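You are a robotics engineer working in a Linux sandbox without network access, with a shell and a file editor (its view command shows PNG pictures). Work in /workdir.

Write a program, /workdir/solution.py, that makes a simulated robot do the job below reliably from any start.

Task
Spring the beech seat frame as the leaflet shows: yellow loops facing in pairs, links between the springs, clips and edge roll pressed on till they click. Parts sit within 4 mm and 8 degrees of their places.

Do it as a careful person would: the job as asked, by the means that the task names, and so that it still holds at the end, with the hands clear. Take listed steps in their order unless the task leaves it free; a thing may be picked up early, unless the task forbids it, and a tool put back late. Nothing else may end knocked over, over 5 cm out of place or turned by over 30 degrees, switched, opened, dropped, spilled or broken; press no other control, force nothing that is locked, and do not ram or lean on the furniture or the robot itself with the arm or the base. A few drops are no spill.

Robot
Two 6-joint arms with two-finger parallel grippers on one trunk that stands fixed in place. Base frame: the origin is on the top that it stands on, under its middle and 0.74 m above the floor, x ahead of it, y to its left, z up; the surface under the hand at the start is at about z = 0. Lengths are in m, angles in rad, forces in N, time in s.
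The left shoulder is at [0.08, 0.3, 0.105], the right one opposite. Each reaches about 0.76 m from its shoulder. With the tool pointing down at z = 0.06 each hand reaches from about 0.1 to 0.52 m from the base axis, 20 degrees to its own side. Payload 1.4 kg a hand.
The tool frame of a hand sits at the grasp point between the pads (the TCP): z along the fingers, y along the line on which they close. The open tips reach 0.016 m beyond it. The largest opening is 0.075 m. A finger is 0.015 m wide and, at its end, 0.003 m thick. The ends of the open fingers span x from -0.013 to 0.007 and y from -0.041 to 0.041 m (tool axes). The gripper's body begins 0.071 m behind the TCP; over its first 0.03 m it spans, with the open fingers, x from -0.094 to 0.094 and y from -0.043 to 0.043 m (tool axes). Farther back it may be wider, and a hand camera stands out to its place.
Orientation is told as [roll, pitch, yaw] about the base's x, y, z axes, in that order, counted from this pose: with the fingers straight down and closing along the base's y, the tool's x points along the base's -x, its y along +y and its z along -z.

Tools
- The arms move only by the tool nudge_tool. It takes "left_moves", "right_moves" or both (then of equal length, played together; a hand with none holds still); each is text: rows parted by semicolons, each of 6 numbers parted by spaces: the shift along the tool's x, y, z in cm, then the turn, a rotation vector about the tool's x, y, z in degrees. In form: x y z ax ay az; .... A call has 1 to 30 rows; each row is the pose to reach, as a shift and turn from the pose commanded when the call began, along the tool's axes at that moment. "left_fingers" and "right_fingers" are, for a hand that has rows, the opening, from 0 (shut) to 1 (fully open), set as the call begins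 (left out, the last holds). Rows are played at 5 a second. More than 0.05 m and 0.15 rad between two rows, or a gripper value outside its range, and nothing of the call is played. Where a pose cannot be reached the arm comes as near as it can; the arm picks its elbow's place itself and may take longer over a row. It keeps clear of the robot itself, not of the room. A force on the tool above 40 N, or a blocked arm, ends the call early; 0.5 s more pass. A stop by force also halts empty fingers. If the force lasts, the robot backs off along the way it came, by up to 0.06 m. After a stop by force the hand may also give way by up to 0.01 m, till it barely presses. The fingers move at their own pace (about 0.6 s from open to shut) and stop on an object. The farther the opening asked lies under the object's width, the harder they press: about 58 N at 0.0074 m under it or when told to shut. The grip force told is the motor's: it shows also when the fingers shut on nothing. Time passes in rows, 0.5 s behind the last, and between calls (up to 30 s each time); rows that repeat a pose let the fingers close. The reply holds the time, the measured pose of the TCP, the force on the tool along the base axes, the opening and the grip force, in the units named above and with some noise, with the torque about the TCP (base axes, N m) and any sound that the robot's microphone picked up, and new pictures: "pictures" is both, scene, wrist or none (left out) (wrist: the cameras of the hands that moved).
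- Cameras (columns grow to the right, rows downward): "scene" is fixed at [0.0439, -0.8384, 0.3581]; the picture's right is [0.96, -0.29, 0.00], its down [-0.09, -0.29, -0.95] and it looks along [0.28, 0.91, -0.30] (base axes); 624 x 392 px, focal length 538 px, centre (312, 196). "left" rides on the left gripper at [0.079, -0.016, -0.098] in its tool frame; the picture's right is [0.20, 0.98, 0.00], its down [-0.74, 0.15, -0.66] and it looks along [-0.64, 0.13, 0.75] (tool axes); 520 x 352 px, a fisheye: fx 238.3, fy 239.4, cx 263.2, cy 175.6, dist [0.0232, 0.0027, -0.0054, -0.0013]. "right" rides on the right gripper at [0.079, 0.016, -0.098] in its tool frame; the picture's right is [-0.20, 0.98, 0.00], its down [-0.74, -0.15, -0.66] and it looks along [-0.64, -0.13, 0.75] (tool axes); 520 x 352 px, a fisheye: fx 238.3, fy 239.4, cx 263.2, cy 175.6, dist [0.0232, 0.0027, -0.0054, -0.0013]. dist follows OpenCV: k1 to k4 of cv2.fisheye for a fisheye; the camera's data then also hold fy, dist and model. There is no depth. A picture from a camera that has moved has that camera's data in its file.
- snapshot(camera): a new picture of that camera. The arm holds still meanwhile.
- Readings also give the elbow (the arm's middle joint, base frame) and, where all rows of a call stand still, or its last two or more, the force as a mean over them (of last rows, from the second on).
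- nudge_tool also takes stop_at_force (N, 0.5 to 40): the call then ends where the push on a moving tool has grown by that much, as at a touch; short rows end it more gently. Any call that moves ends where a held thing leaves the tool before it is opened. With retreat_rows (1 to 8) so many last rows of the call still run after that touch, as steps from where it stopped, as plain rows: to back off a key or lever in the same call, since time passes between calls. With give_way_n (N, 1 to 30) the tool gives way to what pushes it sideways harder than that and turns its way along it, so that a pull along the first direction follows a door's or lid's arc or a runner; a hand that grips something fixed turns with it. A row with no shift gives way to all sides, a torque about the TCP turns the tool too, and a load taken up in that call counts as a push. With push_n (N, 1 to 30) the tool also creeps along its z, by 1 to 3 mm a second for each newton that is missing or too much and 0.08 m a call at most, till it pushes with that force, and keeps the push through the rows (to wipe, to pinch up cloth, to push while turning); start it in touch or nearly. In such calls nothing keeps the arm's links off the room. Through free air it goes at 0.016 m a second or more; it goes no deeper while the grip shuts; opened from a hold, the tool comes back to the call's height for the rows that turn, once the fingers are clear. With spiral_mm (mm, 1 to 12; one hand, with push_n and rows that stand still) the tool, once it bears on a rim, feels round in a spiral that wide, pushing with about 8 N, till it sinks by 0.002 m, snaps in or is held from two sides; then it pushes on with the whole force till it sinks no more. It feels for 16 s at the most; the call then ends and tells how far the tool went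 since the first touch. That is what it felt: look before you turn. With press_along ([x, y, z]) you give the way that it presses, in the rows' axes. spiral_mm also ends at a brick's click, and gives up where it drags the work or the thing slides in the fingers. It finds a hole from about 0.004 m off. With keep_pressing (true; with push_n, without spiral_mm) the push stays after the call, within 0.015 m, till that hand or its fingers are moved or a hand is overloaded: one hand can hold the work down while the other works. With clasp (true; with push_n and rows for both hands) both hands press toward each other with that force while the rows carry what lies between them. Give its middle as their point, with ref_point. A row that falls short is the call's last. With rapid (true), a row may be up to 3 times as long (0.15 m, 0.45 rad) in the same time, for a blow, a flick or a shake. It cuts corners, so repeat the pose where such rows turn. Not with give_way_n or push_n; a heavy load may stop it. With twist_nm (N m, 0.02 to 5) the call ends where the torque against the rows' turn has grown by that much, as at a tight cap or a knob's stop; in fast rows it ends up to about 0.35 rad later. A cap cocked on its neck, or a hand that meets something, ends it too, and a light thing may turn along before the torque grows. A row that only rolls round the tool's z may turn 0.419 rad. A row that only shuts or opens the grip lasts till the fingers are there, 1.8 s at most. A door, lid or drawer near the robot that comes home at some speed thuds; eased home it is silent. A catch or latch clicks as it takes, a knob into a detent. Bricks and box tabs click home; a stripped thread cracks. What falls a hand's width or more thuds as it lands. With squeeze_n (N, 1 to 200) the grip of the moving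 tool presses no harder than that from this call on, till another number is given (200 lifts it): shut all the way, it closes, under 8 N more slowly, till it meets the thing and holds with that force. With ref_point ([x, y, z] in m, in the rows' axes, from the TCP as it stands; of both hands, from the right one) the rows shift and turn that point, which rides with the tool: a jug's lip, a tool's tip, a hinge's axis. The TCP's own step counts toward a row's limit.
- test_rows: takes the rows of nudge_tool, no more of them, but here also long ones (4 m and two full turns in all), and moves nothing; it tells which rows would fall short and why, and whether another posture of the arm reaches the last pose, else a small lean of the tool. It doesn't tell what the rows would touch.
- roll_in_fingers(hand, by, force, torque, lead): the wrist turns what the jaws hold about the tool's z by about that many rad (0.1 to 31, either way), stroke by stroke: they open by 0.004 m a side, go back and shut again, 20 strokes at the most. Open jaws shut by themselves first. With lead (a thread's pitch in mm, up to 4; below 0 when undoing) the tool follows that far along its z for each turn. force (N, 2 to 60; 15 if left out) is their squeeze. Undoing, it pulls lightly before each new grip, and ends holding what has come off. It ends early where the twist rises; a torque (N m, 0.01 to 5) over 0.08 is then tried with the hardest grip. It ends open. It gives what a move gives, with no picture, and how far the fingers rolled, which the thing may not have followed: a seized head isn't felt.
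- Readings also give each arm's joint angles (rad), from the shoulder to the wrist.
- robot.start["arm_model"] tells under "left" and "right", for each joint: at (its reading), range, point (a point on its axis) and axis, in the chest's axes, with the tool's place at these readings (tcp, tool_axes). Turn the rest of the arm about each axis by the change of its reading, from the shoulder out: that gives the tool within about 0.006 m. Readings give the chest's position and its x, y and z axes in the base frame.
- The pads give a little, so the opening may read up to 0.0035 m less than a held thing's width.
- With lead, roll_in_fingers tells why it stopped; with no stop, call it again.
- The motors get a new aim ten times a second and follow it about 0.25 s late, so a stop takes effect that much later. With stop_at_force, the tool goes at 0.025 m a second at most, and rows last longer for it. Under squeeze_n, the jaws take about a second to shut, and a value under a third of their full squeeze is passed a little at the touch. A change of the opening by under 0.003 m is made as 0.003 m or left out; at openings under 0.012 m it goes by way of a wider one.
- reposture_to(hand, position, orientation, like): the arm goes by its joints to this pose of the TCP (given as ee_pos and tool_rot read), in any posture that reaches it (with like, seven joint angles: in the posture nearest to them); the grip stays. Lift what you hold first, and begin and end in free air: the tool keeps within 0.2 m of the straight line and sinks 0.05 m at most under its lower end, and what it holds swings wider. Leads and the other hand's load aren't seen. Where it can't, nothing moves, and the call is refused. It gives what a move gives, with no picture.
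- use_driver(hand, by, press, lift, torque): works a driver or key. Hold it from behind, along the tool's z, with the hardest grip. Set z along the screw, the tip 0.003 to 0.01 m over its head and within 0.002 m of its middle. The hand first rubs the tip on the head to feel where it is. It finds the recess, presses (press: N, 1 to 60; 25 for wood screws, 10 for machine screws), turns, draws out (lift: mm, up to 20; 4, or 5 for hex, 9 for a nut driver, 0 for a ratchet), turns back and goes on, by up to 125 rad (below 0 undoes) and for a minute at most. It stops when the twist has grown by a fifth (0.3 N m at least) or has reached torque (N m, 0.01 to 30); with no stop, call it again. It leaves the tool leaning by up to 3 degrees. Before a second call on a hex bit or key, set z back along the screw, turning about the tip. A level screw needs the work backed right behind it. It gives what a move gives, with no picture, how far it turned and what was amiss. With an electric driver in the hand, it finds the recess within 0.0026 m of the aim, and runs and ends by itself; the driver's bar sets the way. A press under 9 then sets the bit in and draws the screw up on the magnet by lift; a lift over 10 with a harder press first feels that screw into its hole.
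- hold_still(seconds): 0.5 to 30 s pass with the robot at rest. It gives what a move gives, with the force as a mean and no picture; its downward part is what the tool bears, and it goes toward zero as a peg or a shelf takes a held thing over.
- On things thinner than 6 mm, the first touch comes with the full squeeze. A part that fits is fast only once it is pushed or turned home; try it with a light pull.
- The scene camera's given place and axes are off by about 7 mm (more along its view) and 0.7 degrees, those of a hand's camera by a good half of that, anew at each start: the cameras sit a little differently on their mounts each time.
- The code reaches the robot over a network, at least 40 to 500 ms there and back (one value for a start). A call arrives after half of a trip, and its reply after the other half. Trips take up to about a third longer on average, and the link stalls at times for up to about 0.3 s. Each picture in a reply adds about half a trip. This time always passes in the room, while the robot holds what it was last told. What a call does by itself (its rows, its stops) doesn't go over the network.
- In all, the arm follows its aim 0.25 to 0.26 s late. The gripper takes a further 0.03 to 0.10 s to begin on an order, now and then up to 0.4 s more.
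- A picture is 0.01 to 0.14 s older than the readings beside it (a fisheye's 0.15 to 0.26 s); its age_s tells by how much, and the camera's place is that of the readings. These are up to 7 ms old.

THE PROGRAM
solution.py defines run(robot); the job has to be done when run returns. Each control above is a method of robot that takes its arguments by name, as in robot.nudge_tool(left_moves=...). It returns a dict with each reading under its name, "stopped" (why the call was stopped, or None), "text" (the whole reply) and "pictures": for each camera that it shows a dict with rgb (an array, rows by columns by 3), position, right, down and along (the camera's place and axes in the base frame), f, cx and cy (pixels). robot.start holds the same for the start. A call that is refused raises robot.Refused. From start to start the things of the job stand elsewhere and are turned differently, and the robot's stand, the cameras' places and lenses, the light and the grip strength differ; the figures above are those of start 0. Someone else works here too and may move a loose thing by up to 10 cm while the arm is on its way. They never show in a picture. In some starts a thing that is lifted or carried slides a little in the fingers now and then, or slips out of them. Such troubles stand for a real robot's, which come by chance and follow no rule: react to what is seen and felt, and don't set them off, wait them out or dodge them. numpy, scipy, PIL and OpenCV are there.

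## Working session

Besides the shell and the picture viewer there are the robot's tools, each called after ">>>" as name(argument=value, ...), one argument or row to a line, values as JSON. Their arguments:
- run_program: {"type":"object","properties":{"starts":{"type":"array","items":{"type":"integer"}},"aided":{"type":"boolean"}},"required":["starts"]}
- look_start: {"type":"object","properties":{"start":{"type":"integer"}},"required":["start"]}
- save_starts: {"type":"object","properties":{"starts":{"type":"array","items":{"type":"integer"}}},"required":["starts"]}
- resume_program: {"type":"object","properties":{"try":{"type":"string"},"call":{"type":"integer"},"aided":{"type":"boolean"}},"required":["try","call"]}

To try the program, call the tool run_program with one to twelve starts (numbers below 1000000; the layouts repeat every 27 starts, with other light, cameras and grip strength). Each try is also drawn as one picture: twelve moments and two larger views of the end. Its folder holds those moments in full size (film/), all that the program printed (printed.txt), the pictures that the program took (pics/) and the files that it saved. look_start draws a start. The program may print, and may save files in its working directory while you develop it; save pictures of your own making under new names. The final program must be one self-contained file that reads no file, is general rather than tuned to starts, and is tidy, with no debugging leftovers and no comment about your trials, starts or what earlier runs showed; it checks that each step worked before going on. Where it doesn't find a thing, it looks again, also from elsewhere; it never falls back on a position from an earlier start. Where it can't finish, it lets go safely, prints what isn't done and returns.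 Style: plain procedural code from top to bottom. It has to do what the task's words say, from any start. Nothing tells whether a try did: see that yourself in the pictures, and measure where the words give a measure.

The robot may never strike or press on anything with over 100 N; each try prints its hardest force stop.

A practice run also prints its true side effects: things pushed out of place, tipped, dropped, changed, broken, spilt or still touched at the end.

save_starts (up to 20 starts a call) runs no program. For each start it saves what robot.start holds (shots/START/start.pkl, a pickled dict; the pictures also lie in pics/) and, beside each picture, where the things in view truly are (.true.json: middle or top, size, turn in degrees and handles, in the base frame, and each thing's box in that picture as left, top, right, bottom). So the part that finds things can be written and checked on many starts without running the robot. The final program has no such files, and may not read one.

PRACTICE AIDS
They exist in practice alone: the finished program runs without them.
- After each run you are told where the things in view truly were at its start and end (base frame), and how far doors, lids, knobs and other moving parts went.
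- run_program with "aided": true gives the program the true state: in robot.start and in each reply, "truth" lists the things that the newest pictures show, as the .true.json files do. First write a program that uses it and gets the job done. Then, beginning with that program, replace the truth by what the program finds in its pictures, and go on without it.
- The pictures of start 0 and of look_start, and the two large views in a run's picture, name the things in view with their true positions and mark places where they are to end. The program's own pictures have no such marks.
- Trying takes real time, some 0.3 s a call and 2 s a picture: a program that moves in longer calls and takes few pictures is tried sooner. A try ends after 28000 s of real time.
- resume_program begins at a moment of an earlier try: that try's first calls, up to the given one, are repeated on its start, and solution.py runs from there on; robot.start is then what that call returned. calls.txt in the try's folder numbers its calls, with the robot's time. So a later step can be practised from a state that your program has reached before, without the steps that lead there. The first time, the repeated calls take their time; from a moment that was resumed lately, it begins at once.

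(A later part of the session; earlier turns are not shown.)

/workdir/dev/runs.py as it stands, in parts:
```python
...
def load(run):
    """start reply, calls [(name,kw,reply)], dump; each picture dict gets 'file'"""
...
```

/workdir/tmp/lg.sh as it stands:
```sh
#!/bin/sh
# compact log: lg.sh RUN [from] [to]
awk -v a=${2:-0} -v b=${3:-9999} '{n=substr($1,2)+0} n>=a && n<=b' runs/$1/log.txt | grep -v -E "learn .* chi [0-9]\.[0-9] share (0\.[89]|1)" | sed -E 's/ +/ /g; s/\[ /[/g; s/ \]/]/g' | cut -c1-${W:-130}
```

```bash
cd /workdir && cat > tmp/hd.py <<'EOF'
import sys,pickle
for r in sys.argv[1:]:
    s,C,D=pickle.load(open(f'/workdir/runs/{r}/calls.pkl','rb'))
    print(r,[(i+1,c[2]['heard']) for i,c in enumerate(C) if c[2].get('heard')])
EOF
python3 tmp/hd.py $(ls runs | grep -E '^02[34]'); W=170 tmp/lg.sh 024_start13 296 400 | grep -v "stops so far" | head -90
```

```text
023_start10 [(109, 'snap'), (128, 'snap'), (144, 'snap'), (162, 'snap'), (181, 'snap'), (200, 'snap'), (216, 'snap'), (232, 'snap'), (370, 'snap')]
023_start12 [(127, 'snap'), (146, 'snap'), (163, 'snap'), (180, 'snap'), (197, 'snap'), (216, 'snap'), (232, 'snap'), (249, 'snap'), (354, 'snap')]
023_start13 [(136, 'snap'), (170, 'snap'), (202, 'snap'), (234, 'snap'), (253, 'snap'), (272, 'snap'), (291, 'snap'), (309, 'snap')]
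023_start14 [(146, 'snap'), (178, 'snap'), (197, 'snap'), (214, 'snap'), (234, 'snap'), (251, 'snap'), (268, 'snap'), (284, 'snap'), (378, 'snap')]
023_start15 [(123, 'snap'), (142, 'snap'), (159, 'snap'), (176, 'snap'), (198, 'snap'), (199, 'pop'), (200, 'snap'), (216, 'snap'), (233, 'snap'), (251, 'snap'), (357, 'snap')]
023_start16 [(140, 'snap'), (173, 'snap'), (206, 'snap'), (227, 'snap'), (249, 'snap'), (267, 'snap'), (288, 'snap'), (304, 'snap')]
023_start17 [(121, 'snap'), (137, 'snap'), (156, 'snap'), (175, 'snap'), (192, 'snap'), (209, 'snap'), (229, 'snap'), (246, 'snap'), (379, 'snap')]
023_start19 [(112, 'snap'), (129, 'snap'), (146, 'snap'), (163, 'snap'), (181, 'snap'), (202, 'snap'), (221, 'snap'), (237, 'snap'), (361, 'snap')]
023_start20 [(125, 'snap'), (141, 'snap'), (160, 'snap'), (180, 'snap'), (197, 'snap'), (213, 'snap'), (231, 'snap'), (248, 'snap'), (363, 'snap')]
023_start21 [(121, 'snap'), (138, 'snap'), (156, 'snap'), (174, 'snap'), (194, 'snap'), (210, 'snap'), (226, 'snap'), (242, 'snap'), (338, 'snap')]
023_start7 [(140, 'snap'), (158, 'snap'), (178, 'snap'), (195, 'snap'), (212, 'snap'), (230, 'snap'), (246, 'snap'), (264, 'snap'), (386, 'snap')]
023_start8 [(152, 'snap'), (170, 'snap'), (192, 'snap'), (209, 'snap'), (225, 'snap'), (245, 'snap'), (261, 'snap'), (277, 'snap'), (360, 'snap')]
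024_start13 [(148, 'snap'), (180, 'snap'), (212, 'snap'), (246, 'snap'), (263, 'snap'), (281, 'snap'), (302, 'snap'), (320, 'snap'), (341, 'pop'), (474, 'snap')]
024_start16 []
024_start20 [(132, 'snap'), (150, 'snap'), (169, 'snap'), (189, 'snap'), (206, 'snap'), (226, 'snap'), (242, 'snap'), (259, 'snap'), (402, 'snap')]
024_start22 [(113, 'snap'), (129, 'snap'), (145, 'snap'), (146, 'pop'), (165, 'snap'), (183, 'snap'), (201, 'snap'), (219, 'snap'), (236, 'snap'), (343, 'snap')]
024_start23 [(129, 'snap'), (145, 'snap'), (165, 'snap'), (186, 'snap'), (202, 'snap'), (222, 'snap'), (239, 'snap'), (258, 'snap'), (363, 'snap')]
024_start24 [(122, 'snap'), (138, 'snap'), (155, 'snap'), (173, 'snap'), (191, 'snap'), (210, 'snap'), (229, 'snap'), (247, 'snap'), (343, 'snap')]
024_start25 [(130, 'snap'), (163, 'snap'), (180, 'snap'), (197, 'snap'), (219, 'snap'), (236, 'snap'), (254, 'snap'), (270, 'snap'), (383, 'snap')]
024_start26 [(144, 'snap'), (161, 'snap'), (179, 'snap'), (196, 'snap'), (220, 'snap'), (242, 'snap')]
024_start29 [(145, 'snap'), (177, 'snap'), (194, 'snap'), (211, 'snap'), (229, 'snap'), (245, 'snap'), (261, 'snap'), (281, 'snap'), (380, 'snap')]
024_start30 []
024_start31 [(164, 'snap'), (200, 'snap'), (234, 'snap'), (251, 'snap'), (268, 'snap'), (284, 'snap'), (304, 'snap'), (324, 'snap'), (441, 'snap')]
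024_start36 [(130, 'snap'), (146, 'snap'), (162, 'snap'), (182, 'snap'), (198, 'snap'), (214, 'snap'), (230, 'snap'), (246, 'snap'), (363, 'snap')]
[296] held (1.0, 36, [-0.1, 0.2, 0.1, 0.3, 3.6, 0.1])
[296] ALIGN depth -0.2 [0.2 -2.1 14.2 -12.6 13.7 4.8] [0. 0.]
[298] held (0.94, 33, [-0.0, 0.2, 0.1, 0.4, 4.6, 0.0])
[298] ALIGN depth -0.3 [-2. 0.1 14.3 -10.9 12.5 0.2] [0.2 -1.2]
[300] held (0.89, 24, [-0.2, 0.2, 0.3, 0.0, 12.1, 0.3])
[300] ALIGN depth 9.1 [0.2 0.6 4.9 -4.5 -5.4 -2.7] [-0.9 -1.3]
[302] TEXT ['heard: snap'] None
[302] PRESS 22 [0.62, 0.2, 20.59] z 49.3
[305] ===== clip right cost 0.4 True width 0.016 lean 15 at [0. -0.] [0.359 -0.337 3.049] [0.093 -0.1103] 
[309] track board 0.93 222 1
[309] relocate 0.94 49 [-0.2 0.1 -0. 0.4 -3.2 -2.3]
[311] GRIP clip right off [0.5 -0.6 0.1 -0.4 3.4 -2.] width 0.0149
[314] held (0.97, 34, [0.5, 0.4, 0.2, -1.0, -3.1, 2.0])
[314] ALIGN depth -31.7 [2. -0.4 45.7 -0.1 1. 2.2] [0. 0.]
[316] held (0.97, 34, [0.5, 0.4, 0.4, -0.8, 8.0, 1.7])
[316] ALIGN depth -1.0 [-1.4 -1.3 15. -10.1 0. 1.9] [0. 0.]
[318] held (0.86, 25, [0.4, 0.4, 0.3, -0.8, 5.6, 1.8]) (0.96, 27, [-0.5, 0.2, 2.0, -1.9, 28.5, 2.2])
[318] ALIGN depth 8.1 [0.3 -0.2 5.9 -1.9 8.1 0.1] [-0.8 -0.8]
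[320] TEXT ['heard: snap'] None
[320] PRESS 22 [-0.26, 0.9, 21.66] z 51.8
[327] sure link [0.43 -0.185 -1.48] 3 0.98 0.98
[327] sure link [0.601 -0.132 1.145] 7 0.63 0.95
[327] sure link [0.564 -0.262 -1.791] 5 0.6 0.97
[329] sure link [0.478 -0.319 1.552] 4 0.98 0.98
[329] sure link [0.431 -0.183 -1.487] 2 0.92 0.92
[329] ===== link right cost 5.8 False width 0.018 lean 35 at [-0. 0.] [0.601 -0.132 1.145] [-0.062 0.] 
[331] track link 0.0 0 0
[331] GRIP FAILED
[334] sure link [0.479 -0.317 -1.565] 1 0.8 0.97
[334] sure link [0.432 -0.185 1.686] 2 0.76 0.76
[334] sure link [0.568 -0.261 -1.815] 4 0.6 0.92
[334] sure link [0.607 -0.131 1.06] 6 0.54 1.0
[334] ===== link right cost 6.6 False width 0.018 lean 35 at [-0. 0.] [0.607 -0.131 1.06] [-0.062 0.] 
[337] track link 0.99 85 5
[339] GRIP link right off [-1.5 -0.5 -1.7 1.8 0.4 -0.2] width 0.0168
[340] swing 2
[341] TEXT ['heard: pop'] None
[342] held (0.86, 43, [0.8, 0.4, 0.6, 2.6, 0.7, 4.8]) (1.0, 47, [-0.5, -0.1, 3.3, 8.6, -17.7, 5.2])
[345] ===== link left cost 0.0 True width 0.018 lean -5 at [0. -0.] [0.152 0.142 0.144] [-0.062 0.] 
[345] swing tight [12. 14.7 17.2 11.7 14.3 16.6 5.3 11.1 13.7]
[352] track link 0.85 81 1
[354] GRIP link left off [-0.4 -0.2 0.2 -1.6 0. 2.3] width 0.017
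[358] learn left chi 116.0 share 0.93 344
[358] held (0.91, 52, [-0.1, 0.3, -0.5, 0.3, -0.4, 3.7])
[358] ALIGN depth -15.8 [6.4 1.8 24.6 1.5 -0. 31.8] [0. 0.]
[360] held (0.98, 55, [-0.2, 0.0, -0.4, 0.6, -0.4, 3.3])
[360] ALIGN depth 6.3 [-0.2 0.8 2.5 2.6 -2.8 -2.6] [0. 0.]
[364] relocate 0.82 79 [0.3 0.3 -0.9 8. -7.1 2.6]
[364] ===== link right cost 1.6 True width 0.018 lean 30 at [0. -0.] [0.432 -0.185 -1.455] [0.062 0.] 
[367] swing 3
[370] track link 0.96 81 1
[372] GRIP link right off [0.8 -0.3 2. -4.9 2.3 4.4] width 0.0167
[375] learn right chi 11.0 share 0.97 256
[375] held (0.89, 48, [-0.3, 0.3, 0.4, 1.1, -3.9, 3.0])
[375] ALIGN depth -15.1 [1.4 0. 23.9 3. 1.2 -7.9] [0. 0.]
[377] held (1.0, 54, [-0.2, 0.3, 0.3, 1.3, -6.0, 2.9])
[377] ALIGN depth 8.9 [0.4 0.6 -0.1 2.5 2.6 -3.] [0. 0.]
[381] relocate 0.91 77 [1.4 0.2 -1. -2.4 -10.3 -5.8]
[381] swing 4
[387] relocate 0.89 25 [0.3 0. -0.2 2. 4.1 0.7]
[387] relocate 0.9 38 [-0.1 0.2 0.5 -1.5 9.6 -9.1]
[387] ===== link right cost 4.2 False width 0.018 lean -20 at [-0. 0.] [0.568 -0.261 -1.815] [0. 0.0245] 
[388] swing 3
[390] track link 0.95 83 7
[392] GRIP link right off [-0.5 0.3 1.6 2.7 -1.4 3.6] width 0.017
[393] swing 5
[396] held (0.98, 51, [0.3, -0.1, -0.3, -0.7, -1.3, 0.4])
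[399] ===== link left cost 0.2 True width 0.018 lean -10 at [0. -0.] [0.163 0.097 2.953] [0. 0.0245] 
[399] swing 7
```

```bash
cd /workdir && cat tmp/w6.py; ls runs/024_start13/film; S=1.5 COLS=2 python3 tmp/w6.py 024_start13:318,342,358,387
```

```text
exec(open('/workdir/dev/env.py').read())
# w6.py run:call ... : overlay of the belief
ims=[]; s=float(os.environ.get('S',1.5)); crop=eval(os.environ.get('CROP','(0,0,520,290)'))
log=lambda *a:None
for a in sys.argv[1:]:
    r,cs=a.split(':')
    for c in cs.split(','):
        v=at(r,int(c)); it=[]
        if os.environ.get('OV','1')=='1':
            it=[(FRAME,frame_pose(),things())]+[(p['shape'],where(p)) for p in PARTS if p['rest']==v['side']]
        ims.append(label(draw(v,it,s=s,crop=crop),'%s %d'%(r,v['call'])))
mont(ims,'tmp/m.png',int(os.environ.get('COLS',2)),1)
00_0s.png
01_38s.png
02_97s.png
03_144s.png
04_216s.png
05_340s.png
06_472s.png
07_728s.png
08_860s.png
09_1009s.png
10_1246s.png
11_1391s.png
```

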